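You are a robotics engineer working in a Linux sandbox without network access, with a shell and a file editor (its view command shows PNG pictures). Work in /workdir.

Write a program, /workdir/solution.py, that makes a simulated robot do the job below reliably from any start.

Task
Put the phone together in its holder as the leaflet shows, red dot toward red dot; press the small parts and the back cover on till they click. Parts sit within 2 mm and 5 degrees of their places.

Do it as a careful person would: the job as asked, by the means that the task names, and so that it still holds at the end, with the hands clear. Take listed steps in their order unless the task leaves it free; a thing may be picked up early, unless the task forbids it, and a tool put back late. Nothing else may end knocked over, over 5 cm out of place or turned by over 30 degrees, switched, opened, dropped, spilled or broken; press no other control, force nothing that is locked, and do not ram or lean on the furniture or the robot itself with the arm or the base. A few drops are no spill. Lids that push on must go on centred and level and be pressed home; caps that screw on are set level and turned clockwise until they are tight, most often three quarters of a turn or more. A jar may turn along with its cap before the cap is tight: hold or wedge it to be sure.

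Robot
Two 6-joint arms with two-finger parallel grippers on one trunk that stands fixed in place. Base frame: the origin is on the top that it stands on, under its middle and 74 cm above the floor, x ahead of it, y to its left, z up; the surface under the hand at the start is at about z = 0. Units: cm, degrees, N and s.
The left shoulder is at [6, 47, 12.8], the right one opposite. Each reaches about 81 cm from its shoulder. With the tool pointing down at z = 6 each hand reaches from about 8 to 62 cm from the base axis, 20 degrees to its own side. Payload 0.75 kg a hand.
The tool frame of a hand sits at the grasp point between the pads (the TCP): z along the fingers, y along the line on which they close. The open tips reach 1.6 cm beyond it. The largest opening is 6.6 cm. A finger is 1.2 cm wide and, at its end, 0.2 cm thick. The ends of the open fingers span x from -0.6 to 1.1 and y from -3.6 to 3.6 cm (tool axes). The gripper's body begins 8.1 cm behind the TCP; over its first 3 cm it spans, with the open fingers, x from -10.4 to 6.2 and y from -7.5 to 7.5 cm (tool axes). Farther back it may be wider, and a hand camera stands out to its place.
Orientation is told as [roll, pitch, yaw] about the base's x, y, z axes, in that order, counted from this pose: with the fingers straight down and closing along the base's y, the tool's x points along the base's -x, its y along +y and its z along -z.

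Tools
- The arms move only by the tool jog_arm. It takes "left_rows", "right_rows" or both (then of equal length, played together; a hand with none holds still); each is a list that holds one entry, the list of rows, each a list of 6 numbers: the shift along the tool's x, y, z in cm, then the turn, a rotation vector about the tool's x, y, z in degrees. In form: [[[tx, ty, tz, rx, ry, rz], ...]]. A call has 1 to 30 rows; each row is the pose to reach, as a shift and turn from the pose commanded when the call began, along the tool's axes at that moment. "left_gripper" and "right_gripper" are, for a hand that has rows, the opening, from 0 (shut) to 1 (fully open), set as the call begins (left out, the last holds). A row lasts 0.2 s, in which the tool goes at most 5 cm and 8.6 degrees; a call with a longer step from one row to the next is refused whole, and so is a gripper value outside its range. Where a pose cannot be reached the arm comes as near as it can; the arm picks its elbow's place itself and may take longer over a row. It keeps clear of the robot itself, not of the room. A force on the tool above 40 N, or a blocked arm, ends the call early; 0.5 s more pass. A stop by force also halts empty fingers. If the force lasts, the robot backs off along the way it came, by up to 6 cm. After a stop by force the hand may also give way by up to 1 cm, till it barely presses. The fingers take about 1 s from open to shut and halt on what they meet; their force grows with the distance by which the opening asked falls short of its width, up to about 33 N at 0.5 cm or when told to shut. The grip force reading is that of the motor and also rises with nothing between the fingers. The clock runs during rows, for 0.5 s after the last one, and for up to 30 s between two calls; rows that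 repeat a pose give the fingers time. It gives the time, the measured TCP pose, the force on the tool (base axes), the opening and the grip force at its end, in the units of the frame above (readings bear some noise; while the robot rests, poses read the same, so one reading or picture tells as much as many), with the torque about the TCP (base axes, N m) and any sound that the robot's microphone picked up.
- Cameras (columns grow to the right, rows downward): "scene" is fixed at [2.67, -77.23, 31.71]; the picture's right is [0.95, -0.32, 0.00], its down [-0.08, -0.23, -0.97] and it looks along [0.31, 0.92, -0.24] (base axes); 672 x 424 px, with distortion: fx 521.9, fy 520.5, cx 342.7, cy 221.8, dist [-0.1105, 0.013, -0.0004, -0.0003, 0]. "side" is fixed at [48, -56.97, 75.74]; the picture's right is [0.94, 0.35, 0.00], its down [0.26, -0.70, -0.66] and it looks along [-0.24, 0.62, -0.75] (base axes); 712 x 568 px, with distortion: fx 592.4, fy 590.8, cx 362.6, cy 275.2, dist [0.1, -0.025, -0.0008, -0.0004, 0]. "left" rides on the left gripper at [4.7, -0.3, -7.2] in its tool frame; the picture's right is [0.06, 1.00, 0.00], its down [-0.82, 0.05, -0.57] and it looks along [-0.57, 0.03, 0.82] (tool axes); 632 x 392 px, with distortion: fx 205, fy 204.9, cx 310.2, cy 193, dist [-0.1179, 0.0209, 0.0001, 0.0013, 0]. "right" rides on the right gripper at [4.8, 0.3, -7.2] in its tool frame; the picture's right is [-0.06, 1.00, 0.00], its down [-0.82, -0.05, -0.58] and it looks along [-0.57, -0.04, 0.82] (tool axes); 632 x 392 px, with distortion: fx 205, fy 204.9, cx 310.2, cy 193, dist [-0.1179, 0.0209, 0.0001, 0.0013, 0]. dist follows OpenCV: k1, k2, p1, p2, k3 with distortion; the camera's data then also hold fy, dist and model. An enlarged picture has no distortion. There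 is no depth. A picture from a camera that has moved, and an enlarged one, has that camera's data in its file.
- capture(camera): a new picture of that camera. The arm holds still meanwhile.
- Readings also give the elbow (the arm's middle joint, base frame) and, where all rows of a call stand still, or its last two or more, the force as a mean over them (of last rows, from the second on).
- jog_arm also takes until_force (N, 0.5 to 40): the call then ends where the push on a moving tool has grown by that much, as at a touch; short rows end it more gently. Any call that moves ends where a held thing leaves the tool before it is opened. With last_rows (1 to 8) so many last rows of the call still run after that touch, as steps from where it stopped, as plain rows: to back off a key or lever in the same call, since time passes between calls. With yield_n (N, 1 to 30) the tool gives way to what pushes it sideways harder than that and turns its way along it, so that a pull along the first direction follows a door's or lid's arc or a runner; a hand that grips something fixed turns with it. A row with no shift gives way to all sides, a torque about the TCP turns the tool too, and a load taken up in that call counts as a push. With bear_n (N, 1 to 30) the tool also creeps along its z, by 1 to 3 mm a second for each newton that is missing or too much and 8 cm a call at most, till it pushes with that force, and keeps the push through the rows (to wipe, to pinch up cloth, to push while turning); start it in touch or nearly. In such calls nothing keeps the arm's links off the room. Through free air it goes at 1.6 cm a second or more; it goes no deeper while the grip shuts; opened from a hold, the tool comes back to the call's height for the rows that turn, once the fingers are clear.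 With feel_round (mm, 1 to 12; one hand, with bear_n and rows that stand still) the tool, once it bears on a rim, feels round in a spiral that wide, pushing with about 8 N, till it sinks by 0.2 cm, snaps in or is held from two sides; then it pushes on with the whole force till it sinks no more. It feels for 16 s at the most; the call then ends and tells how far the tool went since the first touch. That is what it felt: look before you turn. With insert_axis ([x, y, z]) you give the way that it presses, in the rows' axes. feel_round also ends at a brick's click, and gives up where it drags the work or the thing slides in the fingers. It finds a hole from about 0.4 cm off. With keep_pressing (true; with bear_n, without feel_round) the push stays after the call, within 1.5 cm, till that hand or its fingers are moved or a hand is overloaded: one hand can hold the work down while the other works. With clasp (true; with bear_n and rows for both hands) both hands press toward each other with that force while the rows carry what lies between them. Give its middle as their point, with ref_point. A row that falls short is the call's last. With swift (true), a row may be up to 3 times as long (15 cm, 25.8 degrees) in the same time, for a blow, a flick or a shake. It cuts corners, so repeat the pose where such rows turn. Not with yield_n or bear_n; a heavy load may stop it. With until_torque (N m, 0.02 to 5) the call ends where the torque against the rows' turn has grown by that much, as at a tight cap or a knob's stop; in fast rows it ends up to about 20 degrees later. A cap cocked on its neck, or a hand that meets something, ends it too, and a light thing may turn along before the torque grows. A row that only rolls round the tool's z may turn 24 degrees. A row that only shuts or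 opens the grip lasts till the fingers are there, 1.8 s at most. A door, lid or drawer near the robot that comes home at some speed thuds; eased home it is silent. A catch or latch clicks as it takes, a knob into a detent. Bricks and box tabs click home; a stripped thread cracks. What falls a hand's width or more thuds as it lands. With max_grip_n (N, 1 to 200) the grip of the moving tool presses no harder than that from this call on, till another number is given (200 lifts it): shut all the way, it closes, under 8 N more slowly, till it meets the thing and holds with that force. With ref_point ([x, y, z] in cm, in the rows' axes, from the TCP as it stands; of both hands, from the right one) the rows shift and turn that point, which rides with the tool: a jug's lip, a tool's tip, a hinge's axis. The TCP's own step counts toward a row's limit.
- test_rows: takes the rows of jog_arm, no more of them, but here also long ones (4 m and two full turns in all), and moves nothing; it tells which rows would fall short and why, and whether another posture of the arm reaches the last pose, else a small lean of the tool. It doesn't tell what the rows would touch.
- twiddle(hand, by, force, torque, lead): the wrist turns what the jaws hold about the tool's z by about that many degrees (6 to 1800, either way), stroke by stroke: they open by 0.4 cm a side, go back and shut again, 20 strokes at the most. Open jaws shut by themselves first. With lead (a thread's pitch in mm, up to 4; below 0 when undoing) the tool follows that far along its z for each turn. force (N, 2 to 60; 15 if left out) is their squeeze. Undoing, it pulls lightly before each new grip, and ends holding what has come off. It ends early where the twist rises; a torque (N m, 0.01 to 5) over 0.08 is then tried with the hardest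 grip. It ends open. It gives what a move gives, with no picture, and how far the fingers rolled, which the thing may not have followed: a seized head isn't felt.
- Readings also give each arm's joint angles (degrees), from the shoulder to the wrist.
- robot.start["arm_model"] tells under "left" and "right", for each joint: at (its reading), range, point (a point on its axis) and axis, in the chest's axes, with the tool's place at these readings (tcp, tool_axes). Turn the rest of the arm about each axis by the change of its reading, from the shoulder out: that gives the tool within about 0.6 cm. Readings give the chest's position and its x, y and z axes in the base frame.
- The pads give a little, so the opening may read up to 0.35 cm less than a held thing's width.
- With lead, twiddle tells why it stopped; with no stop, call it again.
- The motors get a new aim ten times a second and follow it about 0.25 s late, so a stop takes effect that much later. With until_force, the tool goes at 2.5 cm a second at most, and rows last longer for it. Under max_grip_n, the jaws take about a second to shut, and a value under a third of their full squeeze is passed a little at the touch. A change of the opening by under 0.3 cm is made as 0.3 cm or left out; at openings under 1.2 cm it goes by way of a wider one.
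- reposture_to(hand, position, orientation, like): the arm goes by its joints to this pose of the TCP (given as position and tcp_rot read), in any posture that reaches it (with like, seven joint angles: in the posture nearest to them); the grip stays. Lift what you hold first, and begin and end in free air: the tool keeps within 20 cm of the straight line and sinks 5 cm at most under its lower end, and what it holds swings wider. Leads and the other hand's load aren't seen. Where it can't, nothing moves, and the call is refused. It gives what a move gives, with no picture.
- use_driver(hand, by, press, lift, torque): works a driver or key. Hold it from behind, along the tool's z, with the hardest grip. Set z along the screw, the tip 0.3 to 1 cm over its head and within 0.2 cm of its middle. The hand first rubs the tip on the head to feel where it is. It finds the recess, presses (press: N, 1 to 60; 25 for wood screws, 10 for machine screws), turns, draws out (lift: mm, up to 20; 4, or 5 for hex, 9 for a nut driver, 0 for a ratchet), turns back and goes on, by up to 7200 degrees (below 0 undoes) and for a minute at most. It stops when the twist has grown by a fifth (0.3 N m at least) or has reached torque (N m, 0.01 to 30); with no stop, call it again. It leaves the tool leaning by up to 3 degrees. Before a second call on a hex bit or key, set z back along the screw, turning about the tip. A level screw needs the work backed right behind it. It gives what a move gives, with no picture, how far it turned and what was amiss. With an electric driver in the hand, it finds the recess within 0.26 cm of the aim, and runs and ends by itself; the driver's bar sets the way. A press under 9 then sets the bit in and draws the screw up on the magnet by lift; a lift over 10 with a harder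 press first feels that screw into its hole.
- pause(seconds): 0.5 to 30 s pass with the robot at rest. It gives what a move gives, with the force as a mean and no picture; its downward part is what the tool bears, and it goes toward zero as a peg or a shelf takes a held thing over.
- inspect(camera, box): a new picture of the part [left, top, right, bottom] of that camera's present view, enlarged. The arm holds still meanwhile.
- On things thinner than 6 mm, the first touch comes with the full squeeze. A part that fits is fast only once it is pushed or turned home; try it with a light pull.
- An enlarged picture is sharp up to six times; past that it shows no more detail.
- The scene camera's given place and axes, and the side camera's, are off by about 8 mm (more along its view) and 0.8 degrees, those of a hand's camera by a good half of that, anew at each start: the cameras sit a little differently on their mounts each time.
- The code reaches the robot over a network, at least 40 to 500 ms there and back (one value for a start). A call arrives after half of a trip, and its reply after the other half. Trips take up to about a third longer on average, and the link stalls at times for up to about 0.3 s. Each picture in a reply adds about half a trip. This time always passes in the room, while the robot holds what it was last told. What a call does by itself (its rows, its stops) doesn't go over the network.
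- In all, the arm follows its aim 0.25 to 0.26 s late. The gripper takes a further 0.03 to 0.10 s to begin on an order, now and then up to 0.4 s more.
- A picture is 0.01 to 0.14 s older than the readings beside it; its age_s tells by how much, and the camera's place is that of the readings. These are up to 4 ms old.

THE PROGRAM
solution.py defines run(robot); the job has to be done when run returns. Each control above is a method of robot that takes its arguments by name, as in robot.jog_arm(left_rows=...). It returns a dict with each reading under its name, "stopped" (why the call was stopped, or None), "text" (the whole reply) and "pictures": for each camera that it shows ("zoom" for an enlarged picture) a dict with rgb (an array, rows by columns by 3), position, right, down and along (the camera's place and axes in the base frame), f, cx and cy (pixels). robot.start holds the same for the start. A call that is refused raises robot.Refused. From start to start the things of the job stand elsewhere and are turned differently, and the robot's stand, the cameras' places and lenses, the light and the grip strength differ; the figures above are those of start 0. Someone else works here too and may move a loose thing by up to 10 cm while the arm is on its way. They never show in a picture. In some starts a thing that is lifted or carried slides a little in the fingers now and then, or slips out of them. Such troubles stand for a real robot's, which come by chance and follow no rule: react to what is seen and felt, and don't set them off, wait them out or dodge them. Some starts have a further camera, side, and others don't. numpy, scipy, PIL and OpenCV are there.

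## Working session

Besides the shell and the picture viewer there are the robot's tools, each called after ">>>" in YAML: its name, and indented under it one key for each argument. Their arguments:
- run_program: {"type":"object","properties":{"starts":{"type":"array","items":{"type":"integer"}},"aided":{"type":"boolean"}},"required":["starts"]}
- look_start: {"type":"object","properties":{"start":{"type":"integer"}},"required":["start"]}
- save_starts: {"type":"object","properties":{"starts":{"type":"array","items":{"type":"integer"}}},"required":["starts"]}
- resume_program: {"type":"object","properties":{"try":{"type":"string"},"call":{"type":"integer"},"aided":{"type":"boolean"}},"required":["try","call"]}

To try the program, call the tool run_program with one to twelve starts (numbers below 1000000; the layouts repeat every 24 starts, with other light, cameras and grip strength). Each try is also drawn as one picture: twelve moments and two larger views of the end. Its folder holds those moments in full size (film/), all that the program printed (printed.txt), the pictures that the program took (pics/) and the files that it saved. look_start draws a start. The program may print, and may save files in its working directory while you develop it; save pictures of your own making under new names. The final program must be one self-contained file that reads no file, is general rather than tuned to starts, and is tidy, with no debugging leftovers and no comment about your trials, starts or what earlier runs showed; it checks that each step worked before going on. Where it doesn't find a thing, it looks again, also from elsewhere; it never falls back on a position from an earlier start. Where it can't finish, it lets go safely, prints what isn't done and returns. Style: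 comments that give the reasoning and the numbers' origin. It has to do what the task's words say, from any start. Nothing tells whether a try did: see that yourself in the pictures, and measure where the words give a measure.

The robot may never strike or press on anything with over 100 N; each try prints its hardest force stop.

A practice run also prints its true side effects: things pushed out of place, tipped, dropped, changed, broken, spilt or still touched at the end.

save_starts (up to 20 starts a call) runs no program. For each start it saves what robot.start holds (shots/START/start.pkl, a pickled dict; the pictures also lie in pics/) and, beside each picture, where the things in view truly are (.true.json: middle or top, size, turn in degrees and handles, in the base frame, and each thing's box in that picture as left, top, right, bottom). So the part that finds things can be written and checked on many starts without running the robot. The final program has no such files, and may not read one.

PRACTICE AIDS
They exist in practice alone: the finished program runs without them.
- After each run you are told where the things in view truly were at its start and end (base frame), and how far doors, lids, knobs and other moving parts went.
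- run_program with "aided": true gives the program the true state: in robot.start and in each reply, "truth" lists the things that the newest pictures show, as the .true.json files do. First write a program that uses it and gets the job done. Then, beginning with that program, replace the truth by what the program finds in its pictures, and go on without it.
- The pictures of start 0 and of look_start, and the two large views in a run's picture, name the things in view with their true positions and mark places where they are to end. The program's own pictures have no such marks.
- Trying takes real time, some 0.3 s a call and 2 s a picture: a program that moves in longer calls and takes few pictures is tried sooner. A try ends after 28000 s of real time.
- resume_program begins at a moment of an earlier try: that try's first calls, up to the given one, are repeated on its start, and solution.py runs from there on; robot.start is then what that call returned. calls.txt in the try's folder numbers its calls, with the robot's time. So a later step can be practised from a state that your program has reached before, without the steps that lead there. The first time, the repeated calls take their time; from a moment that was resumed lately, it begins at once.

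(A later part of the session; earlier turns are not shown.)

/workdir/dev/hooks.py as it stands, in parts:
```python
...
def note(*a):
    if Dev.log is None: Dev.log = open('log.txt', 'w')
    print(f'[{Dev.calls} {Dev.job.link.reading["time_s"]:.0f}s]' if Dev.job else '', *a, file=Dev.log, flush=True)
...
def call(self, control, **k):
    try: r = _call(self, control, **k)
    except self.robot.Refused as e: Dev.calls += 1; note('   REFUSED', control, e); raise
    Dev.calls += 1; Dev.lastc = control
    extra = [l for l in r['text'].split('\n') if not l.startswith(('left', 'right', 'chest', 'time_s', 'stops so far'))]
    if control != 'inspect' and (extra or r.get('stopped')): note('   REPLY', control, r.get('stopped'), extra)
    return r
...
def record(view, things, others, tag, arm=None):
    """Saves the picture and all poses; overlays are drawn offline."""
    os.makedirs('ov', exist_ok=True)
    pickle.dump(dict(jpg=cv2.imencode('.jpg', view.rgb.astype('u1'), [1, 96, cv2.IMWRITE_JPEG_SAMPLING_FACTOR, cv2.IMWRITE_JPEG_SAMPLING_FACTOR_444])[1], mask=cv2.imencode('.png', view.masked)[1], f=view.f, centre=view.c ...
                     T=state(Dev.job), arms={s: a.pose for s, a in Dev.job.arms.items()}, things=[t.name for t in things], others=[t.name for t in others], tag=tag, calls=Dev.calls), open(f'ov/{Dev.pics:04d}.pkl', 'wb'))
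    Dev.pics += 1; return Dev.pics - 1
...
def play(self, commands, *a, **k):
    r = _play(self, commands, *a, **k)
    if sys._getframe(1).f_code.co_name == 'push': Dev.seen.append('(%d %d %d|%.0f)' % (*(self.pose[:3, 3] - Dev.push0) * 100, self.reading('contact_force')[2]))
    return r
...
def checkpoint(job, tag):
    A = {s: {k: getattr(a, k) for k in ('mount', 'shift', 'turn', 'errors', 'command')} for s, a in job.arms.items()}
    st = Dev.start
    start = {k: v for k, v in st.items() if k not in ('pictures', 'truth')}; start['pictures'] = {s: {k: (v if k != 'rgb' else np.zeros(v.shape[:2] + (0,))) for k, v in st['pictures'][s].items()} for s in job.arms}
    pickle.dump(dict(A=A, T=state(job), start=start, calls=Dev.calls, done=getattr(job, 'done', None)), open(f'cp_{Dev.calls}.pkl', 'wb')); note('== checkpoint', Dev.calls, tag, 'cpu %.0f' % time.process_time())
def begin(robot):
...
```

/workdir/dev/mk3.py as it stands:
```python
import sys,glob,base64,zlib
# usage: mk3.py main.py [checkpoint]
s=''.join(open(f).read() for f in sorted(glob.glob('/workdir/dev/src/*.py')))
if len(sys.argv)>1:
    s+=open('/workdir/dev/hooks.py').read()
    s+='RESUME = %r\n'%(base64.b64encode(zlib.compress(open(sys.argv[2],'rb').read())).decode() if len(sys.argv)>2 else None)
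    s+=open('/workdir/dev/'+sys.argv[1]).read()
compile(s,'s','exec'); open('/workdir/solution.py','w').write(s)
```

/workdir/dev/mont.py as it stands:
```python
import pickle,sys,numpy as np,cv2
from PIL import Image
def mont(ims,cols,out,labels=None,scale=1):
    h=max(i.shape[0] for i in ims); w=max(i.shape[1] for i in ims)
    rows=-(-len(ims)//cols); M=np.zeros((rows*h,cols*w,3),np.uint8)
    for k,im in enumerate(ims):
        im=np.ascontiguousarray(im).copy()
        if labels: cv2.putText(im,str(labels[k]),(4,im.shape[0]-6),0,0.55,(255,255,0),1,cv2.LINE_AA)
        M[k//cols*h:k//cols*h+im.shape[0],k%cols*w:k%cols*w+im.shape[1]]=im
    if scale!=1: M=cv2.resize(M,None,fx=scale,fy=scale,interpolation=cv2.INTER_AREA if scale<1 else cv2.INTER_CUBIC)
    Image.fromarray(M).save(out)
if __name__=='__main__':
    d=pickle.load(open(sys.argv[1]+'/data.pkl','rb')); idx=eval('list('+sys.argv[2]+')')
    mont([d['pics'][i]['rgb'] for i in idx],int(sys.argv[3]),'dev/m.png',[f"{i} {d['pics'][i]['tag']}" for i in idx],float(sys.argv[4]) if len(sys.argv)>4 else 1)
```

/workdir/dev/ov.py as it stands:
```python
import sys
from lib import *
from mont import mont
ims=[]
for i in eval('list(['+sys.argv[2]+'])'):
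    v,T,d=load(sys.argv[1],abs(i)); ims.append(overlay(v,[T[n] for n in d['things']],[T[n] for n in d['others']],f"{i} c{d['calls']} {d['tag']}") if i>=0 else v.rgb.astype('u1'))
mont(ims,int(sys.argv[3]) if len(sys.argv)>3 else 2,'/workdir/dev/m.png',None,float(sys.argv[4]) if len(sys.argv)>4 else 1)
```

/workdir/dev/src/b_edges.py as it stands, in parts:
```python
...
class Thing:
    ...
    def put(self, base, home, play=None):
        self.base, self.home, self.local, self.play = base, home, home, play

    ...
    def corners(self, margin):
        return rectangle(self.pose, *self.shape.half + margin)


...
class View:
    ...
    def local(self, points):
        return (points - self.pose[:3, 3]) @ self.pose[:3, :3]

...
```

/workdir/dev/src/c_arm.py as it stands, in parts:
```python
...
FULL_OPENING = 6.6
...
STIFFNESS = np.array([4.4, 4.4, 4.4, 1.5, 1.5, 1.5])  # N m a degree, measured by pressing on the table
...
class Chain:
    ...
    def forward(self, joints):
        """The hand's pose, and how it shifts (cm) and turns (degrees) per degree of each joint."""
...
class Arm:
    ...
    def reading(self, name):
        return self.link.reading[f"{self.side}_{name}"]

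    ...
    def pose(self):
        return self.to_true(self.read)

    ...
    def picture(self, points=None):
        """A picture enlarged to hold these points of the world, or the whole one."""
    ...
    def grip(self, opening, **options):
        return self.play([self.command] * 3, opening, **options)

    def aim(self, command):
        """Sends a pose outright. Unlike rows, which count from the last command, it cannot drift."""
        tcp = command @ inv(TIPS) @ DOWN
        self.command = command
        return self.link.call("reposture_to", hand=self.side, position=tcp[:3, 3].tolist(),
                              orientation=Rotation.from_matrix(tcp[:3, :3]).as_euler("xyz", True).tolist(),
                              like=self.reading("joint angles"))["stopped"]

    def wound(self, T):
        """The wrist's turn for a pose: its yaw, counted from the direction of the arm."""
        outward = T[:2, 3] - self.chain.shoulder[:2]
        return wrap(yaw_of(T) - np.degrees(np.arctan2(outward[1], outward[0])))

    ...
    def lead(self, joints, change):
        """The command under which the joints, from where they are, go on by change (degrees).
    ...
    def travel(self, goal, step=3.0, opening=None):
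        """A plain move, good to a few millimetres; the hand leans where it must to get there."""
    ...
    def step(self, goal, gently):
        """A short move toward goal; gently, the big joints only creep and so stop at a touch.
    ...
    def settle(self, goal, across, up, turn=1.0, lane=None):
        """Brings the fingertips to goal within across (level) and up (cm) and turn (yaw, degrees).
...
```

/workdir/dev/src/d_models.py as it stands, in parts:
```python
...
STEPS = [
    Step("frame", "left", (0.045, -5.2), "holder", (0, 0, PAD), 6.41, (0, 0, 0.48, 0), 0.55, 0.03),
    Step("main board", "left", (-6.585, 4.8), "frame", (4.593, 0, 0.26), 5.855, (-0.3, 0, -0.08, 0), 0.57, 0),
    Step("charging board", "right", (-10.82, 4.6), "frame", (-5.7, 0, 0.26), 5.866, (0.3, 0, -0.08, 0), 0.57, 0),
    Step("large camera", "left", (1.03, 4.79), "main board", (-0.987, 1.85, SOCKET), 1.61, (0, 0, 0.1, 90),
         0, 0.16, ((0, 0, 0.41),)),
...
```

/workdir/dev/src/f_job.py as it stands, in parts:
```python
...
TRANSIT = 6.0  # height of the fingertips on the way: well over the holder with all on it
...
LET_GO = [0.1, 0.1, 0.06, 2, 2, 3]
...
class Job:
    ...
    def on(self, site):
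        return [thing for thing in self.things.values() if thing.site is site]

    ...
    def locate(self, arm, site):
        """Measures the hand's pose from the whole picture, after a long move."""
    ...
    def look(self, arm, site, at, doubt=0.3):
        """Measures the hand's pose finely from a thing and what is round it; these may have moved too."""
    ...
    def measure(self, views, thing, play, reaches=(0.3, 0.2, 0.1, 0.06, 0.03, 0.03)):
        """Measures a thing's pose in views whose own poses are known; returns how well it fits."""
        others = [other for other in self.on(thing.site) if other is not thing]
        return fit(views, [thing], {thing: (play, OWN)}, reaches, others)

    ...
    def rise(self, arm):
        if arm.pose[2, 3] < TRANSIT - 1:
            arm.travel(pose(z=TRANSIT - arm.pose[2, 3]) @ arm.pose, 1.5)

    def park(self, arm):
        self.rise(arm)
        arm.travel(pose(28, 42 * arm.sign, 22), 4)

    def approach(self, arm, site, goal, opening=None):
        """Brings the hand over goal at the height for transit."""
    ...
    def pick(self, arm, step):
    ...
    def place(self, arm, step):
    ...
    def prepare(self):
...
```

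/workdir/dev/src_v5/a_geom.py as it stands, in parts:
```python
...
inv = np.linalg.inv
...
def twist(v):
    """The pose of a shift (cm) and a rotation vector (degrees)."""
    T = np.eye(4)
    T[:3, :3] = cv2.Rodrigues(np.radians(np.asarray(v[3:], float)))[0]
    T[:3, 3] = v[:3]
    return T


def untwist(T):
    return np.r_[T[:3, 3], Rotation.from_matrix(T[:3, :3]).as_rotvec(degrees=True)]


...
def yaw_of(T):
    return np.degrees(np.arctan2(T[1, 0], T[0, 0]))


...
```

```bash
cd /workdir/runs; grep -hE "REPLY|  f |hand|measure" 077_start0/log.txt | grep -v "\['heard', 'pictures'\]" | cut -c1-200
```

```text
[1037 1676s] hand [4.06 0.   0.04] 49.22699700705587 0.0
[1059 1709s]   f 0.5 [ 2.97  0.31  0.84  0.    0.04 -0.17] [0.2, -0.9, 0.5] None
[1060 1710s]   f 1 [ 2.92  0.29  0.82  0.    0.14 -0.17] [-0.7, -0.1, 1.1] None
[1063 1714s]   f 2 [ 2.95  0.3   0.73  0.    0.04 -0.17] [0.9, -2.5, 4.1] None
[1064 1715s]   f 3 [ 2.84  0.25  0.72 -0.1   0.34 -0.15] [-0.2, -1.4, 4.6] None
[1067 1718s]   f 4 [ 2.85  0.24  0.71 -0.1   0.34 -0.15] [0.6, -3.1, 7.8] None
[1068 1720s]   f 5.5 [ 2.86  0.25  0.7  -0.1   0.24 -0.16] [0.8, -0.8, 9.9] None
[1069 1721s]   f 7 [ 2.87  0.26  0.7   0.    0.24 -0.16] [0.0, -0.5, 9.8] None
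[1072 1724s]   f 10 [ 2.87  0.26  0.7   0.    0.14 -0.17] [-0.5, 0.9, 11.6] None
[1073 1726s]   f 14 [ 2.87  0.26  0.69  0.    0.24 -0.16] [-0.2, 1.6, 16.5] None
[1074 1727s]   f 18 [ 2.87  0.26  0.68  0.    0.24 -0.16] [0.3, -0.2, 19.2] None
[1075 1729s]   f 24 [ 2.87  0.27  0.66  0.1   0.25 -0.26] [-0.3, -2.5, 27.6] None
[1078 1732s]   f 30 [ 2.87  0.27  0.65  0.2   0.25 -0.26] [0.9, -1.0, 32.4] None
[1079 1733s]   f 34 [ 2.86  0.27  0.65  0.2   0.25 -0.26] [-0.6, -1.8, 34.2] None
[1084 1740s]   measure connector strip in frame 9 share 0.95 off [-0.05 -0.02 -0.    0.02  0.28 -1.17] local [-1.14  0.27  0.73]
[1084 1740s] hand [4.06 0.   0.04] 48.73298159714806 0.0
[1103 1771s]   f 0.5 [ 2.89  0.18  0.84 -0.22 -0.66 -1.23] [-0.3, 0.7, 0.2] None
[1104 1772s]   f 1 [ 2.92  0.21  0.8  -0.22 -0.76 -1.23] [-0.1, -1.9, 2.6] None
[1107 1775s]   f 2 [ 2.96  0.22  0.75 -0.12 -0.96 -1.15] [0.9, -0.3, 4.1] None
[1108 1777s]   f 3 [ 2.87  0.18  0.71 -0.22 -0.67 -1.13] [-0.6, 1.2, 4.1] None
[1111 1780s]   f 4 [ 2.87  0.17  0.72 -0.32 -0.66 -1.23] [-1.2, 1.4, 6.9] None
[1112 1782s]   f 5.5 [ 2.87  0.17  0.71 -0.32 -0.66 -1.23] [0.2, 0.1, 7.5] None
[1113 1783s]   f 7 [ 2.88  0.19  0.71 -0.22 -0.66 -1.23] [0.0, 0.3, 10.2] None
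[1116 1786s]   f 10 [ 2.88  0.19  0.7  -0.22 -0.66 -1.23] [0.0, -1.6, 12.7] None
[1117 1788s]   f 14 [ 2.88  0.19  0.69 -0.22 -0.66 -1.23] [-0.4, -1.0, 15.8] None
[1118 1789s]   f 18 [ 2.87  0.18  0.69 -0.22 -0.56 -1.22] [-1.1, 1.1, 19.3] None
[1119 1791s]   f 24 [ 2.88  0.18  0.68 -0.22 -0.56 -1.22] [-0.4, -1.8, 26.7] None
[1122 1794s]   f 30 [ 2.88  0.18  0.66 -0.03 -0.55 -1.42] [-0.6, -1.8, 31.3] None
[1123 1795s]   f 34 [ 2.9   0.2   0.63 -0.03 -0.54 -1.52] [0.7, -2.7, 37.7] None
[1128 1802s]   measure connector strip in frame 19 share 0.97 off [-0.05 -0.03 -0.01  0.08  0.3  -2.42] local [-1.14  0.26  0.72]
[1128 1802s] hand [4.06 0.   0.04] 49.26993493523238 0.0
[1148 1836s]   f 0.5 [ 2.85  0.11  0.88  0.01  1.2  -2.4 ] [0.5, 0.6, 1.5] None
[1149 1837s]   f 1 [ 2.81  0.09  0.86  0.01  1.3  -2.5 ] [-0.3, 1.1, 0.5] None
[1152 1840s]   f 2 [ 2.83  0.09  0.78  0.01  1.2  -2.4 ] [0.6, -1.6, 2.6] None
[1153 1842s]   f 3 [ 2.85  0.1   0.75  0.11  1.1  -2.41] [1.5, -0.6, 4.2] None
[1156 1845s]   f 4 [ 2.79  0.06  0.74  0.01  1.3  -2.5 ] [-0.9, 1.6, 3.3] None
[1157 1847s]   f 5.5 [ 2.8   0.07  0.73  0.01  1.3  -2.5 ] [-0.7, -0.8, 6.5] None
[1158 1848s]   f 7 [ 2.81  0.08  0.73  0.01  1.2  -2.5 ] [0.7, -0.3, 8.4] None
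[1161 1851s]   f 10 [ 2.81  0.08  0.73  0.01  1.2  -2.5 ] [-0.4, -0.4, 10.1] None
[1162 1853s]   f 14 [ 2.81  0.08  0.71  0.01  1.3  -2.5 ] [-1.0, 0.2, 14.7] None
[1163 1854s]   f 18 [ 2.81  0.07  0.7   0.01  1.3  -2.5 ] [0.4, -0.3, 17.3] None
[1164 1856s]   f 24 [ 2.82  0.07  0.68  0.11  1.3  -2.5 ] [0.0, 0.0, 24.5] None
[1167 1859s]   f 30 [ 2.8   0.06  0.65  0.11  1.41 -2.59] [-1.3, -1.9, 29.9] None
[1168 1860s]   f 34 [ 2.8   0.05  0.64  0.11  1.41 -2.59] [-1.3, -0.5, 33.8] None
[1173 1867s]   measure connector strip in frame 29 share 0.98 off [-0.06 -0.02 -0.   -0.    0.33 -2.64] local [-1.15  0.27  0.73]
[1173 1867s] hand [0.8  0.   0.04] 46.18973521948576 90.0
[1194 1894s]   f 0.5 [-0.4   0.33  0.84  0.19  0.27 -2.33] [0.8, 0.1, 1.8] None
[1195 1895s]   f 1 [-0.4   0.32  0.79  0.18  0.17 -2.33] [1.5, -1.7, 3.3] None
[1198 1898s]   f 2 [-0.45  0.26  0.78  0.09  0.37 -2.33] [-1.4, 2.2, 3.1] None
[1199 1900s]   f 3 [-0.45  0.28  0.78  0.09  0.37 -2.33] [0.2, -0.2, 4.2] None
[1202 1903s]   f 4 [-0.43  0.29  0.76  0.09  0.27 -2.33] [1.1, -0.1, 6.3] None
[1203 1904s]   f 5.5 [-0.41  0.31  0.74  0.19  0.27 -2.33] [-0.2, -0.2, 7.7] None
[1204 1906s]   f 7 [-0.43  0.28  0.74  0.09  0.37 -2.33] [-0.3, 0.4, 7.3] None
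[1207 1909s]   f 10 [-0.41  0.29  0.72  0.09  0.27 -2.33] [0.0, -0.8, 12.4] None
[1208 1910s]   f 14 [-0.4   0.27  0.69  0.19  0.27 -2.33] [1.1, -1.6, 16.3] None
[1209 1912s]   f 18 [-0.4   0.27  0.68  0.19  0.27 -2.33] [0.7, 0.2, 19.8] None
[1210 1914s]   f 24 [-0.4   0.24  0.68  0.09  0.27 -2.33] [-0.7, 0.9, 23.2] None
[1213 1916s]   f 30 [-0.39  0.24  0.66  0.09  0.27 -2.33] [0.8, -1.7, 30.1] None
[1214 1918s]   f 34 [-0.39  0.24  0.65  0.09  0.27 -2.33] [0.1, -0.9, 33.6] None
[1219 1924s]   measure connector strip in frame 39 share 0.99 off [-0.06 -0.05  0.07  0.16  0.96 -2.97] local [-1.15  0.24  0.8 ]
[1219 1924s] hand [0.   0.   0.04] 45.87899784519152 0.0
[1241 1955s]   f 0.5 [-1.19  0.29  0.88  0.03 -0.22 -3.47] [0.1, 0.3, 0.1] None
[1242 1957s]   f 1 [-1.21  0.26  0.79  0.04 -0.12 -3.46] [-1.0, -0.5, 2.0] None
[1245 1960s]   f 2 [-1.16  0.28  0.76  0.03 -0.22 -3.47] [1.1, -0.7, 4.6] None
[1246 1961s]   f 3 [-1.16  0.24  0.75 -0.07 -0.32 -3.38] [0.7, -1.6, 4.3] None
[1249 1964s]   f 4 [-1.19  0.21  0.76 -0.16 -0.22 -3.37] [0.1, -0.4, 5.4] None
[1250 1966s]   f 5.5 [-1.2   0.21  0.74 -0.16 -0.22 -3.37] [0.3, -0.3, 7.0] None
[1251 1967s]   f 7 [-1.18  0.22  0.73 -0.16 -0.22 -3.37] [-0.5, 0.6, 6.5] None
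[1254 1970s]   f 10 [-1.22  0.23  0.72 -0.16 -0.01 -3.46] [-0.3, 0.8, 11.4] None
[1255 1972s]   f 14 [-1.22  0.24  0.71 -0.16 -0.01 -3.46] [-0.7, -0.7, 14.1] None
[1256 1973s]   f 18 [-1.21  0.24  0.69 -0.16 -0.11 -3.46] [0.4, -1.7, 21.5] None
[1257 1975s]   f 24 [-1.22  0.26  0.67  0.04 -0.01 -3.56] [1.1, -2.4, 25.9] None
[1260 1978s]   f 30 [-1.24  0.28  0.68  0.13 -0.01 -3.66] [0.9, -3.8, 30.2] None
[1261 1979s]   f 34 [-1.22  0.28  0.66  0.13 -0.11 -3.66] [0.6, -1.9, 37.6] None
[1266 1986s]   measure connector strip in frame 49 share 0.94 off [-0.1  -0.04  0.02 -0.13 -0.57 -3.53] local [-1.19  0.25  0.75]
```

```bash
cd /workdir/dev; grep checkpoint ../runs/052_start0/log.txt; cat > r2.py <<'E'
def run(robot):
    job=begin(robot); h=job.holder; F=job.things['frame'].pose; part=job.things['connector strip']; step=STEPS[9]
    b,a=job.arms['right'],job.arms['left']
    note('picked',job.pick(b,step)); checkpoint(job,'in hand')
    note('placed',job.place(b,step)); checkpoint(job,'laid')
    job.approach(a,h,part.pose@pose(4.06,0,3,0),FULL_OPENING)
    def shots(tag):
        note('shot',tag,record(a.picture(part.corners(0.6)),job.on(h),[],tag),a.pose[:3,3],a.reading('contact_force'))
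    for x,lean,yaw,opening in ((4.06,0,0,0),(0,0,0,0)):
        hand=min((pose(x,0,0.038,yaw+f) for f in (0,180)),key=lambda T:abs(a.wound(part.pose@T)))@twist([0,0,0,0,lean,0])
        P=F@pose(*part.local[:2,3],0.73,yaw_of(part.local))
        a.travel(pose(z=3)@P@hand,2); a.aim(a.command); job.locate(a,h); a.travel(pose(z=1.2)@P@hand,1); job.look(a,h,part)
        goal=P@hand; a.grip(opening,max_grip_n=15); a.settle(pose(z=0.5)@goal,0.1,0.15); job.look(a,h,part,0.1); a.settle(pose(z=0.1)@goal,0.04,0.06,lane=0.05)
        shots('free'); joints=a.joints; share=-np.degrees(a.chain.forward(joints)[1][2])/100/STIFFNESS
        for f in (0.5,1,2,3,4,5.5,7,10,14,18,24,30,34):
            st=a.play([a.chain.forward(a.lead(joints,f*share))[0]]*4)
            note('  f',f,untwist(inv(F)@a.pose@pose(yaw=-yaw_of(hand))).round(3),a.reading('contact_force'),st)
            if f in (1,3,7,24): shots('f%.1f'%f)
            if st or job.link.clicks: break
        a.play([a.chain.forward(a.lead(joints,s*f*share))[0] for s in (0.6,0.3,0)])
        a.travel(pose(z=2)@goal,0.7); a.grip(FULL_OPENING); job.measure([job.look(a,h,part)],part,LET_GO)
        if job.link.clicks: break
E
python3 mk3.py r2.py ../runs/052_start0/cp_206.pkl
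```

```text
[18 26s] == checkpoint 18 pick frame cpu 1
[52 85s] == checkpoint 52 place frame cpu 2
[97 177s] == checkpoint 97 pick main board cpu 2
[125 230s] == checkpoint 125 place main board cpu 2
[206 330s] == checkpoint 206 pick charging board cpu 3
[243 414s] == checkpoint 243 place charging board cpu 3
[297 480s] == checkpoint 297 pick large camera cpu 4
[326 531s] == checkpoint 326 place large camera cpu 4
[387 606s] == checkpoint 387 press large camera cpu 5
[408 651s] == checkpoint 408 pick small camera cpu 5
[447 745s] == checkpoint 447 place small camera cpu 5
[493 805s] == checkpoint 493 press small camera cpu 6
[513 847s] == checkpoint 513 pick shield cpu 6
[545 916s] == checkpoint 545 end cpu 7
```

>>> resume_program:
  try: "052_start0"
  call: 206

```text
start 0: the program crashed; ended at 385 s after 36 calls; force stops 0; side effects: none; picture: runs/078_start0/film.png
truly, at the start (base frame, cm): phone frame middle [28.1, 29.3, 1.8], turned -79.0 degrees; main board middle [36.6, 37.7, 1.5], turned -79.0 degrees; charging board middle [33.8, -10.2, 1.6], turned -84.0 degrees; phone battery middle [25.6, -30.5, 1.6], turned -84.0 degrees; large camera middle [38.1, 30.3, 1.6], turned -79.0 degrees; small camera middle [39.1, 24.8, 1.6], turned -79.0 degrees; loudspeaker middle [32.0, -15.8, 1.6], turned -84.0 degrees; vibration motor middle [36.8, -15.3, 1.6], turned -84.0 degrees; board shield middle [37.8, -25.9, 1.4], turned -84.0 degrees; connector strip middle [33.0, -26.3, 1.3], turned -84.0 degrees; back cover middle [24.2, -16.8, 1.5], turned -84.0 degrees; blue parts board middle [30.3, -21.4, 0.7], turned -84.0 degrees; blue parts board middle [33.2, 30.4, 0.7], turned -79.0 degrees; leaflet middle [62.0, 4.0, 13.3], turned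 -87.0 degrees
truly, at the end (base frame, cm): phone frame middle [28.9, 8.5, 2.4], turned -90.0 degrees; main board middle [28.9, 3.9, 2.4], turned -90.0 degrees; charging board middle [33.8, -10.3, 1.6], turned -85.0 degrees; phone battery middle [25.4, -30.5, 1.6], turned -85.0 degrees; large camera middle [38.1, 30.3, 1.6], turned -79.0 degrees; small camera middle [39.1, 24.8, 1.6], turned -79.0 degrees; loudspeaker middle [31.9, -15.9, 1.6], turned -85.0 degrees; vibration motor middle [36.6, -15.4, 1.6], turned -85.0 degrees; board shield middle [37.6, -26.0, 1.4], turned -85.0 degrees; connector strip middle [32.0, -1.0, 1.0], turned -131.0 degrees; back cover middle [24.1, -16.8, 1.5], turned -85.0 degrees; blue parts board middle [30.2, -21.4, 0.7], turned -85.0 degrees; blue parts board middle [33.2, 30.4, 0.7], turned -79.0 degrees; leaflet middle [62.0, 4.0, 13.3], turned -87.0 degrees
Traceback (most recent call last):
  File "solution.py", line 1129, in run
    note('placed',job.place(b,step)); checkpoint(job,'laid')
                  ~~~~~~~~~^^^^^^^^
  File "solution.py", line 976, in place
    self.approach(arm, holder, hand_for(0))
    ~~~~~~~~~~~~~^^^^^^^^^^^^^^^^^^^^^^^^^^
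  File "solution.py", line 911, in approach
    arm.travel(over, opening=opening)
    ~~~~~~~~~~^^^^^^^^^^^^^^^^^^^^^^^
  File "solution.py", line 572, in travel
    self.glide(self.chain.forward(self.lead(joints, change))[0], step, opening)
    ~~~~~~~~~~^^^^^^^^^^^^^^^^^^^^^^^^^^^^^^^^^^^^^^^^^^^^^^^^^^^^^^^^^^^^^^^^^
  File "solution.py", line 551, in glide
    raise Trouble(f"the {self.side} arm was stopped: {stopped}")
<run_path>.Trouble: the right arm was stopped: stopped in row 11 (right hand): the held thing left the tool; the commanded pose is now the measured one
```

```bash
cd /workdir/runs; grep -hE "REPLY|  f |measure|checkp|shot" 078_start0/log.txt | grep -v "\['heard', 'pictures'\]" | cut -c1-200
```

```text
[215 345s]   measure connector strip in right 2 share 1.00 off [ 0.    0.   -0.   -0.   -0.    0.04] local [5.2 2.2 1.4]
[240 380s]   measure connector strip in hand 6 share 0.95 off [-0.   -0.   -0.   -0.07  0.17 -0.01] local [-0.34 -0.01 -0.32]
[240 380s] == checkpoint 240 in hand cpu 1
[242 385s]    REPLY jog_arm stopped in row 11 (right hand): the held thing left the tool; the commanded pose is now the measured one ['stopped in row 11 (right hand): the held thing left the tool; the
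```

```bash
cd /workdir/dev; grep -E "grip|REPLY" ../runs/078_start0/log.txt | grep -v "\['heard', 'pictures'\]" | cut -c1-600; cat > r3.py <<'E'
def run(robot):
    job=begin(robot); h=job.holder; F=job.things['frame'].pose; part=job.things['connector strip']; step=STEPS[9]
    b,a=job.arms['right'],job.arms['left']
    def m(tag):
        part.home=part.local
        job.measure([b.picture(part.corners(0.5))],part,[.2,.1,.2,8,5,3]); note('   ',tag,b.reading('opening'),b.reading('gripper_force'),untwist(inv(part.local)))
    m('start')
    job.rise(b); m('risen')
    over=F@pose(*step.place)@inv(part.local); over=pose(z=TRANSIT-over[2,3])@over
    s0=b.pose
    for s in np.arange(1,9)/8:
        try: b.travel(pose(*(over[:3,3]-s0[:3,3])*s)@pose(*s0[:3,3])@twist([0,0,0,*untwist(over@inv(s0))[3:]*s])@pose(*-s0[:3,3])@s0)
        except Trouble as e: note(e); return
        m(s)
    for i in range(4): job.link.call('pause',seconds=30); m('wait')
    for i in range(4):
        for g in (s0,over):
            try: b.travel(g)
            except Trouble as e: note(e); return
            m('trip')
E
python3 mk3.py r3.py ../runs/078_start0/cp_240.pkl
```

```text
[235 375s]   grip (0,) {'max_grip_n': 15} 0.87 17.9
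[242 385s]    REPLY jog_arm stopped in row 11 (right hand): the held thing left the tool; the commanded pose is now the measured one ['stopped in row 11 (right hand): the held thing left the tool; the commanded pose is now the measured one']
```

>>> resume_program:
  try: "078_start0"
  call: 240

```text
start 0: the program ran to its end; ended at 575 s after 60 calls; force stops 0; side effects: sp flex is still touched; picture: runs/079_start0/film.png
truly, at the start (base frame, cm): phone frame middle [28.1, 29.3, 1.8], turned -79.0 degrees; main board middle [36.6, 37.7, 1.5], turned -79.0 degrees; charging board middle [33.8, -10.2, 1.6], turned -84.0 degrees; phone battery middle [25.6, -30.5, 1.6], turned -84.0 degrees; large camera middle [38.1, 30.3, 1.6], turned -79.0 degrees; small camera middle [39.1, 24.8, 1.6], turned -79.0 degrees; loudspeaker middle [32.0, -15.8, 1.6], turned -84.0 degrees; vibration motor middle [36.8, -15.3, 1.6], turned -84.0 degrees; board shield middle [37.8, -25.9, 1.4], turned -84.0 degrees; connector strip middle [33.0, -26.3, 1.3], turned -84.0 degrees; back cover middle [24.2, -16.8, 1.5], turned -84.0 degrees; blue parts board middle [30.3, -21.4, 0.7], turned -84.0 degrees; blue parts board middle [33.2, 30.4, 0.7], turned -79.0 degrees; leaflet middle [62.0, 4.0, 13.3], turned -87.0 degrees
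truly, at the end (base frame, cm): phone frame middle [28.9, 8.5, 2.4], turned -90.0 degrees; main board middle [28.9, 3.9, 2.4], turned -90.0 degrees; charging board middle [33.8, -10.3, 1.6], turned -85.0 degrees; phone battery middle [25.4, -30.5, 1.6], turned -85.0 degrees; large camera middle [38.1, 30.3, 1.6], turned -79.0 degrees; small camera middle [39.1, 24.8, 1.6], turned -79.0 degrees; loudspeaker middle [31.9, -15.9, 1.6], turned -85.0 degrees; vibration motor middle [36.6, -15.4, 1.6], turned -85.0 degrees; board shield middle [37.6, -26.0, 1.4], turned -85.0 degrees; connector strip middle [29.1, 10.0, 6.5], turned -88.0 degrees; back cover middle [24.1, -16.8, 1.5], turned -85.0 degrees; blue parts board middle [33.2, 30.4, 0.7], turned -79.0 degrees; blue parts board middle [30.2, -21.4, 0.7], turned -85.0 degrees; leaflet middle [62.0, 4.0, 13.3], turned -87.0 degrees
```

```bash
cd /workdir/runs; cat 079_start0/log.txt | grep -v "\['heard', 'pictures'\]" | grep -v measure | cut -c1-200
```

```text
[241 380s]     start 0.87 18.3 [  -0.36    0.03   -0.37  -17.54    8.89 -178.31]
[244 383s]     risen 0.87 17.5 [  -0.37    0.04   -0.39  -17.8     9.75 -178.14]
[247 386s]     0.125 0.87 17.6 [  -0.38    0.04   -0.39  -17.83    9.57 -178.15]
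[250 389s]     0.25 0.87 17.8 [  -0.38    0.04   -0.39  -17.88   10.09 -178.09]
[253 392s]     0.375 0.87 17.5 [  -0.38    0.04   -0.39  -17.82    9.88 -178.12]
[256 396s]     0.5 0.87 17.6 [  -0.37    0.04   -0.38  -17.74    9.63 -178.19]
[259 399s]     0.625 0.87 17.8 [  -0.38    0.04   -0.39  -17.87    9.27 -178.12]
[262 402s]     0.75 0.87 18.2 [  -0.37    0.04   -0.38  -17.72    9.8  -178.14]
[265 405s]     0.875 0.87 17.3 [  -0.38    0.04   -0.39  -17.88   10.13 -178.06]
[268 408s]     1.0 0.87 17.9 [  -0.38    0.04   -0.39  -17.88   10.01 -178.12]
[270 439s]     wait 0.87 18.3 [  -0.38    0.04   -0.38  -17.83    9.87 -178.12]
[272 470s]     wait 0.87 18.0 [  -0.38    0.04   -0.38  -17.82   10.1  -178.1 ]
[274 501s]     wait 0.87 17.1 [  -0.38    0.04   -0.39  -17.85   10.58 -178.04]
[276 532s]     wait 0.87 18.1 [  -0.38    0.04   -0.38  -17.84   10.93 -177.99]
[279 538s]     trip 0.87 18.0 [  -0.4     0.05   -0.39  -17.89   11.35 -177.92]
[282 543s]     trip 0.87 18.0 [  -0.41    0.05   -0.38  -18.07   11.51 -177.91]
[285 548s]     trip 0.87 17.6 [  -0.43    0.05   -0.38  -18.09   12.03 -177.81]
[288 554s]     trip 0.87 18.2 [  -0.44    0.05   -0.37  -18.21   11.54 -177.9 ]
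[291 559s]     trip 0.87 18.4 [  -0.45    0.05   -0.37  -18.24   11.8  -177.84]
[294 564s]     trip 0.87 17.5 [  -0.46    0.05   -0.36  -18.34   11.75 -177.87]
[297 569s]     trip 0.87 18.0 [  -0.48    0.05   -0.36  -18.34   12.02 -177.81]
[300 574s]     trip 0.87 17.8 [  -0.49    0.04   -0.35  -18.45   11.73 -177.85]
```

```bash
cd /workdir/runs; grep -l "held thing left" */log.txt */printed.txt 2>/dev/null | sed 's/\/.*//' | sort -u | while read r; do echo "== $r"; grep -h -B4 "held thing left" $r/log.txt | grep -v "\['heard', 'pictures'\]" | grep -v trace| cut -c1-170; done; for r in 052 054 057 058 059 060 061 062 063 064 069 073; do echo -n "$r: "; grep -hE "checkpoint.*(place|in hand)" ${r}_start0/log.txt | sed -E 's/.*checkpoint [0-9]+ (.*) cpu.*/\1/' | tr '\n' ','; echo; done; tail -4 078_start0/calls.txt
```

```text
== 052_start0
[542 912s]   settle True 3 calls [0.06 0.04] {'lane': 0.1} z 1.34 miss [ 0.02 -0.01  0.02] [-0.  0. -0.] F [-0.8, -0.8, 1.3]
[543 914s]   grip (0,) {'max_grip_n': 15} 3.15 13.4
[544 914s]   look right right 120 share 0.99 shift [ 0.11 -0.16 -0.15] turn [-1.1  -0.57  0.95] z 1.33 | shie 0.99 [ 2  0 -3]
[545 916s]    REPLY jog_arm stopped in row 4 (right hand): the held thing left the tool; the commanded pose is now the measured one ['stopped in row 4 (right hand): the h
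== 057_start0
[941 1562s]   look right right 26 share 0.82 shift [ 0.14 -0.18 -0.2 ] turn [-1.25 -0.68  1.21] z 1.36 | conn 0.81 [-4  0 -4]
[944 1565s]   measure connector strip in hand 27 share 0.81 off [-0.01 -0.    0.01  0.03  0.41  0.03] local [-0.28 -0.02 -0.06]
[944 1565s] picked 0.8120805369127517
[944 1565s] == checkpoint 944 place connector strip cpu 2
[946 1571s]    REPLY jog_arm stopped in row 15 (right hand): the held thing left the tool; the commanded pose is now the measured one ['stopped in row 15 (right hand): th
== 058_start0
[967 1600s]   settle True 5 calls [0.03 0.04 0.26] {'lane': 0.03} z 2.80 miss [ 0.01 -0.01 -0.02] [ 0.   0.5 -0. ] F [0.6, 2.0, 0.2]
[969 1601s]   measure connector strip in hand 14 share 0.83 off [ 0.    0.   -0.   -0.04  1.61  0.02] local [-0.26 -0.01 -0.05]
[969 1601s]   look right holder 15 share 0.89 shift [-0.02  0.3  -0.12] turn [-0.67 -1.39  2.95] z 2.80 | fram 0.87 [2 3 1] | main 0.62 [-5  2  1] | char 0.33 [ 2  0 -1]
[972 1605s]    REPLY reposture_to stopped (right hand): the held thing left the tool; the commanded pose is now the measured one ['stopped (right hand): the held thing le
== 059_start0
[946 1582s] == checkpoint 946 place connector strip cpu 1
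[951 1589s]   locate right holder True 7 share 0.91 shift [-0.01  0.32 -0.1 ] turn [-0.6  -1.2   2.91]
[954 1592s]   measure connector strip in hand 8 share 0.42 off [-0.01  0.01  0.    0.01 -0.11  0.09] local [-0.22 -0.02 -0.09]
[954 1592s]   look right holder 9 share 0.93 shift [ 0.03  0.44 -0.11] turn [-0.48 -1.47  2.88] z 4.24 | fram 0.83 [2 4 0] | main 0.81 [ 4 -1  0] | char 0.00 [0 0 0]
[955 1594s]    REPLY jog_arm stopped in row 1 (right hand): the held thing left the tool; the commanded pose is now the measured one ['stopped in row 1 (right hand): the 
== 063_start0
[1152 1845s]   look right right 37 share 1.00 shift [ 0.32 -0.01 -0.15] turn [-0.77 -1.06  1.59] z 1.42 | back 1.00 [ 3 -3  1]
[1155 1848s]   measure back cover in hand 38 share 1.00 off [-0.   -0.    0.   -0.    0.7   0.02] local [-0.37 -0.01  0.01]
[1155 1848s] picked 1.0
[1155 1848s] == checkpoint 1155 place back cover cpu 3
[1157 1854s]    REPLY jog_arm stopped in row 9 (right hand): the held thing left the tool; the commanded pose is now the measured one ['stopped in row 9 (right hand): the
== 064_start0
[1114 1811s]   look right right 11 share 1.00 shift [ 0.3  -0.01 -0.17] turn [-0.75 -1.06  1.59] z 1.28 | back 1.00 [-6 -2  0]
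[1117 1814s]   measure back cover in hand 12 share 1.00 off [ 0.   -0.   -0.   -0.03  0.34 -0.  ] local [-0.28 -0.01 -0.12]
[1117 1814s] picked 1.0
[1117 1814s] == checkpoint 1117 place back cover cpu 1
[1118 1816s]    REPLY jog_arm stopped in row 4 (right hand): the held thing left the tool; the commanded pose is now the measured one ['stopped in row 4 (right hand): the
== 078_start0
[237 376s]   look right right 5 share 0.97 shift [ 0.08 -0.18 -0.19] turn [-1.25 -0.68  1.22] z 1.09 | conn 0.95 [-6 -5  5]
[240 380s]   measure connector strip in hand 6 share 0.95 off [-0.   -0.   -0.   -0.07  0.17 -0.01] local [-0.34 -0.01 -0.32]
[240 380s] picked 0.9536423841059603
[240 380s] == checkpoint 240 in hand cpu 1
[242 385s]    REPLY jog_arm stopped in row 11 (right hand): the held thing left the tool; the commanded pose is now the measured one ['stopped in row 11 (right hand): the
052: place frame,place main board,place charging board,place large camera,place small camera,
054: place shield,place vibration motor,place loudspeaker,
057: place battery,place connector strip,
058: place connector strip,place back cover,
059: place connector strip,
060: 
061: 
062: 
063: place connector strip,place back cover,
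064: place back cover,
069: in hand,
073: in hand,
239 379.8 s pause
240 380.0 s inspect
241 381.7 s jog_arm
242 385.0 s jog_arm
```

```bash
cd /workdir/dev; cat > r3.py <<'E'
def run(robot):
    job=begin(robot); h=job.holder; F=job.things['frame'].pose; part=job.things['connector strip']; step=STEPS[9]
    b,a=job.arms['right'],job.arms['left']
    def m(tag):
        part.home=part.local
        job.measure([b.picture(part.corners(0.5))],part,[.2,.1,.2,8,5,3]); note('   ',tag,b.reading('opening'),b.reading('gripper_force'),untwist(inv(part.local)))
    s0=pose(z=TRANSIT-b.pose[2,3])@b.pose
    over=F@pose(*step.place)@inv(part.local)
    for i in range(30):
        try:
            job.approach(b,h,over); note('there',i,b.pose[:3,3]); 
            if i%5==0: m('trip')
            job.approach(b,job.things['right'],s0); note('back',i)
        except Trouble as e: note(e); record(b.picture(),[],[],'drop'); return
E
python3 mk3.py r3.py ../runs/078_start0/cp_240.pkl
```

```text
(no output)
```

>>> resume_program:
  try: "078_start0"
  call: 240

```text
start 0: the program ran to its end; ended at 465 s after 42 calls; force stops 0; side effects: none; picture: runs/080_start0/film.png
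truly, at the start (base frame, cm): phone frame middle [28.1, 29.3, 1.8], turned -79.0 degrees; main board middle [36.6, 37.7, 1.5], turned -79.0 degrees; charging board middle [33.8, -10.2, 1.6], turned -84.0 degrees; phone battery middle [25.6, -30.5, 1.6], turned -84.0 degrees; large camera middle [38.1, 30.3, 1.6], turned -79.0 degrees; small camera middle [39.1, 24.8, 1.6], turned -79.0 degrees; loudspeaker middle [32.0, -15.8, 1.6], turned -84.0 degrees; vibration motor middle [36.8, -15.3, 1.6], turned -84.0 degrees; board shield middle [37.8, -25.9, 1.4], turned -84.0 degrees; connector strip middle [33.0, -26.3, 1.3], turned -84.0 degrees; back cover middle [24.2, -16.8, 1.5], turned -84.0 degrees; blue parts board middle [30.3, -21.4, 0.7], turned -84.0 degrees; blue parts board middle [33.2, 30.4, 0.7], turned -79.0 degrees; leaflet middle [62.0, 4.0, 13.3], turned -87.0 degrees
truly, at the end (base frame, cm): phone frame middle [28.9, 8.5, 2.4], turned -90.0 degrees; main board middle [28.9, 3.9, 2.4], turned -90.0 degrees; charging board middle [33.8, -10.3, 1.6], turned -85.0 degrees; phone battery middle [25.4, -30.5, 1.6], turned -85.0 degrees; large camera middle [38.1, 30.3, 1.6], turned -79.0 degrees; small camera middle [39.1, 24.8, 1.6], turned -79.0 degrees; loudspeaker middle [31.9, -15.9, 1.6], turned -85.0 degrees; vibration motor middle [36.6, -15.4, 1.6], turned -85.0 degrees; board shield middle [37.6, -26.0, 1.4], turned -85.0 degrees; connector strip middle [30.1, -10.4, 0.7], turned -88.0 degrees; back cover middle [24.1, -16.8, 1.5], turned -85.0 degrees; blue parts board middle [30.2, -21.4, 0.7], turned -85.0 degrees; blue parts board middle [33.2, 30.4, 0.7], turned -79.0 degrees; leaflet middle [62.0, 4.0, 13.3], turned -87.0 degrees
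```

```bash
cd /workdir/runs; cat 080_start0/log.txt | grep -v "\['heard', 'pictures'\]" | grep -v measure | cut -c1-200 | tail -30
```

```text
[243 386s] there 0 [28.98 10.12  6.  ]
[245 387s]     trip 0.87 18.1 [  -0.39    0.03   -0.38  -17.92    8.33 -178.32]
[247 392s] back 0
[249 397s] there 1 [29.12 10.03  6.04]
[251 401s] back 1
[253 406s] there 2 [28.76 10.26  5.98]
[255 410s] back 2
[257 415s] there 3 [29.28 10.25  5.84]
[259 419s] back 3
[261 423s] there 4 [29.25 10.19  5.87]
[263 428s] back 4
[265 432s] there 5 [28.7  10.29  5.93]
[267 434s]     trip 0.87 17.8 [  -0.52    0.04   -0.33  -18.62    9.89 -178.03]
[269 438s] back 5
[271 443s] there 6 [29.08 10.17  5.94]
[273 447s] back 6
[275 452s] there 7 [29.09 10.09  5.97]
[277 456s] back 7
[279 461s] there 8 [28.9  10.19  5.91]
```

```bash
cd /workdir/dev; tail -3 ../runs/080_start0/log.txt | cut -c1-250; python3 ov.py 080 "0,1,-2" 2 1.2; tail -4 ../runs/080_start0/calls.txt
```

```text
[279 461s] there 8 [28.9  10.19  5.91]
[280 464s]    REPLY jog_arm stopped in row 9 (right hand): the held thing left the tool; the commanded pose is now the measured one ['stopped in row 9 (right hand): the held thing left the tool; the commanded pose is now the measured one']
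[280 464s] the right arm was stopped: stopped in row 9 (right hand): the held thing left the tool; the commanded pose is now the measured one
279 460.8 s reposture_to
280 463.7 s jog_arm
281 464.9 s pause
282 465.1 s inspect
```

View /workdir/dev/m.png

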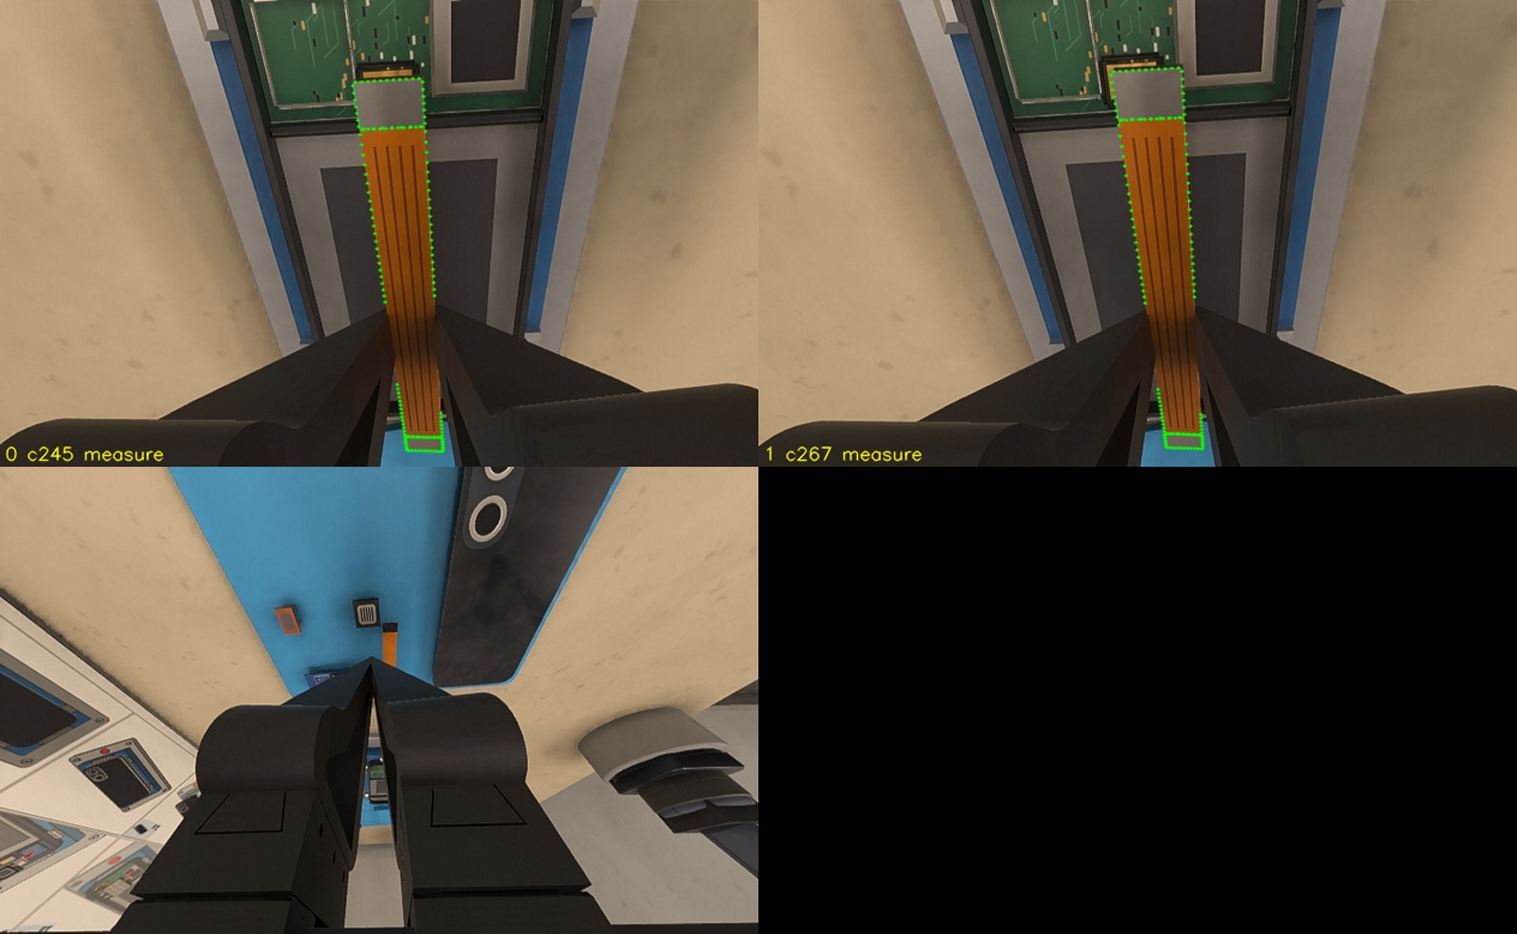

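```bash
cd /workdir/dev; grep checkpoint ../runs/057_start0/log.txt; cat > r3.py <<'E'
def run(robot):
    job=begin(robot); h=job.holder; F=job.things['frame'].pose
    b,a=job.arms['right'],job.arms['left']
    part=job.on(b)[0]; step=[s for s in STEPS if s.name==part.name][0]
    def m(tag):
        part.home=part.local
        job.measure([b.picture(part.corners(0.5))],part,[.2,.1,.2,8,5,3]); note('   ',tag,b.reading('opening'),b.reading('gripper_force'),untwist(inv(part.local)))
    s0=pose(z=TRANSIT-b.pose[2,3])@b.pose
    over=job.things[step.seat].pose@pose(*step.place)@inv(part.local); over=pose(z=TRANSIT-over[2,3])@over
    job.rise(b); m('start')
    for i in range(40):
        try:
            b.travel(over); b.travel(s0)
            if i%5==4: m('trip %d'%i)
        except Trouble as e: note(i,e); record(b.picture(),[],[],'drop'); return
E
python3 mk3.py r3.py ../runs/057_start0/cp_841.pkl
```

```text
[803 1348s] == checkpoint 803 pick battery cpu 1
[841 1408s] == checkpoint 841 place battery cpu 1
[908 1502s] == checkpoint 908 pick connector strip cpu 2
[944 1565s] == checkpoint 944 place connector strip cpu 2
[946 1571s] == checkpoint 946 end cpu 2
```

>>> resume_program:
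  try: "057_start0"
  call: 841

```text
start 0: the program ran to its end; ended at 1444 s after 13 calls; force stops 0; side effects: none; picture: runs/081_start0/film.png
truly, at the start (base frame, cm): phone frame middle [28.1, 29.3, 1.8], turned -79.0 degrees; main board middle [36.6, 37.7, 1.5], turned -79.0 degrees; charging board middle [33.8, -10.2, 1.6], turned -84.0 degrees; phone battery middle [25.6, -30.5, 1.6], turned -84.0 degrees; large camera middle [38.1, 30.3, 1.6], turned -79.0 degrees; small camera middle [39.1, 24.8, 1.6], turned -79.0 degrees; loudspeaker middle [32.0, -15.8, 1.6], turned -84.0 degrees; vibration motor middle [36.8, -15.3, 1.6], turned -84.0 degrees; board shield middle [37.8, -25.9, 1.4], turned -84.0 degrees; connector strip middle [33.0, -26.3, 1.3], turned -84.0 degrees; back cover middle [24.2, -16.8, 1.5], turned -84.0 degrees; blue parts board middle [30.3, -21.4, 0.7], turned -84.0 degrees; blue parts board middle [33.2, 30.4, 0.7], turned -79.0 degrees; leaflet middle [62.0, 4.0, 13.3], turned -87.0 degrees
truly, at the end (base frame, cm): phone frame middle [28.9, 8.5, 2.4], turned -90.0 degrees; main board middle [28.9, 3.8, 2.4], turned -90.0 degrees; charging board middle [28.9, 14.1, 2.4], turned -90.0 degrees; phone battery middle [25.8, -18.3, 1.8], turned -85.0 degrees; large camera middle [30.7, 4.8, 2.6], turned -88.0 degrees; small camera middle [30.7, 2.9, 2.6], turned -90.0 degrees; loudspeaker middle [27.4, 14.0, 2.5], turned -90.0 degrees; vibration motor middle [30.5, 14.1, 2.5], turned -90.0 degrees; board shield middle [27.3, 4.2, 2.5], turned -90.0 degrees; connector strip middle [33.0, -26.4, 1.3], turned -85.0 degrees; back cover middle [24.2, -16.8, 1.5], turned -84.0 degrees; blue parts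 board middle [30.3, -21.4, 0.7], turned -84.0 degrees; blue parts board middle [33.2, 30.4, 0.7], turned -79.0 degrees; leaflet middle [62.0, 4.0, 13.3], turned -87.0 degrees
```

```bash
cd /workdir/runs; cat 081_start0/log.txt | grep -v "\['heard', 'pictures'\]" | grep -v measure | cut -c1-200 | tail -30
```

```text
[844 1411s]     start 5.78 15.6 [ -0.29  -0.01   0.31  20.43   1.01 178.78]
```

```bash
cd /workdir/runs; cat 081_start0/log.txt | cut -c1-170 | tail -8; tail -14 081_start0/calls.txt | tr '\n' ';'
```

```text
[844 1411s]   measure battery in hand 0 share 1.00 off [-0.    0.   -0.    0.05  0.   -0.01] local [-0.29 -0.01  0.31]
[844 1411s]     start 5.78 15.6 [ -0.29  -0.01   0.31  20.43   1.01 178.78]
[852 1443s]    REPLY jog_arm stopped in row 12 (right hand): the held thing left the tool; the commanded pose is now the measured one ['stopped in row 12 (right hand): th
[852 1443s] 3 the right arm was stopped: stopped in row 12 (right hand): the held thing left the tool; the commanded pose is now the measured one
841 1408.0 s inspect;842 1409.7 s jog_arm;843 1410.9 s pause;844 1411.1 s inspect;845 1415.1 s jog_arm;846 1419.1 s jog_arm;847 1423.0 s jog_arm;848 1426.9 s jog_arm;849 1430.9 s jog_arm;850 1434.8 s jog_arm;851 1438.7 s jog_arm;852 1442.6 s jog_arm;853 1443.8 s pause;854 1444.0 s inspect;
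```

```bash
cd /workdir/dev; cat > r3.py <<'E'
def run(robot):
    job=begin(robot); job.prepare(); h=job.holder
    for step,z in ((STEPS[8],-0.6),(STEPS[1],-0.1)):
        b=job.arms[step.board]; part=job.things[step.name]; step.grip=(0,0,z,0); step.seat='holder'; step.place=(0,0,2.3)
        def m(tag):
            old=part.local; part.home=part.local
            s=job.measure([b.picture(part.corners(1.0))],part,[.5,.1,.5,5,8,3],(.8,.5,.3,.2,.1,.06,.03)); note('  M',tag,'%.2f'%s,b.reading('opening'),b.reading('gripper_force'),untwist(inv(old)@part.local))
        try:
            note('M picked',step.name,job.pick(b,step))
            s0=pose(z=8-b.pose[2,3])@b.pose; b.travel(s0)
            over=pose(28-s0[0,3],b.sign*9-s0[1,3])@s0
            for i in range(12):
                b.travel(over); b.travel(s0); m('trip %d'%i)
            job.park(b)
        except Trouble as e: note('M',e); record(b.picture(),[],[],'drop'); b.command=b.read; part.put(None,pose(500)); job.park(b)
E
python3 mk3.py r3.py
```

```text
(no output)
```

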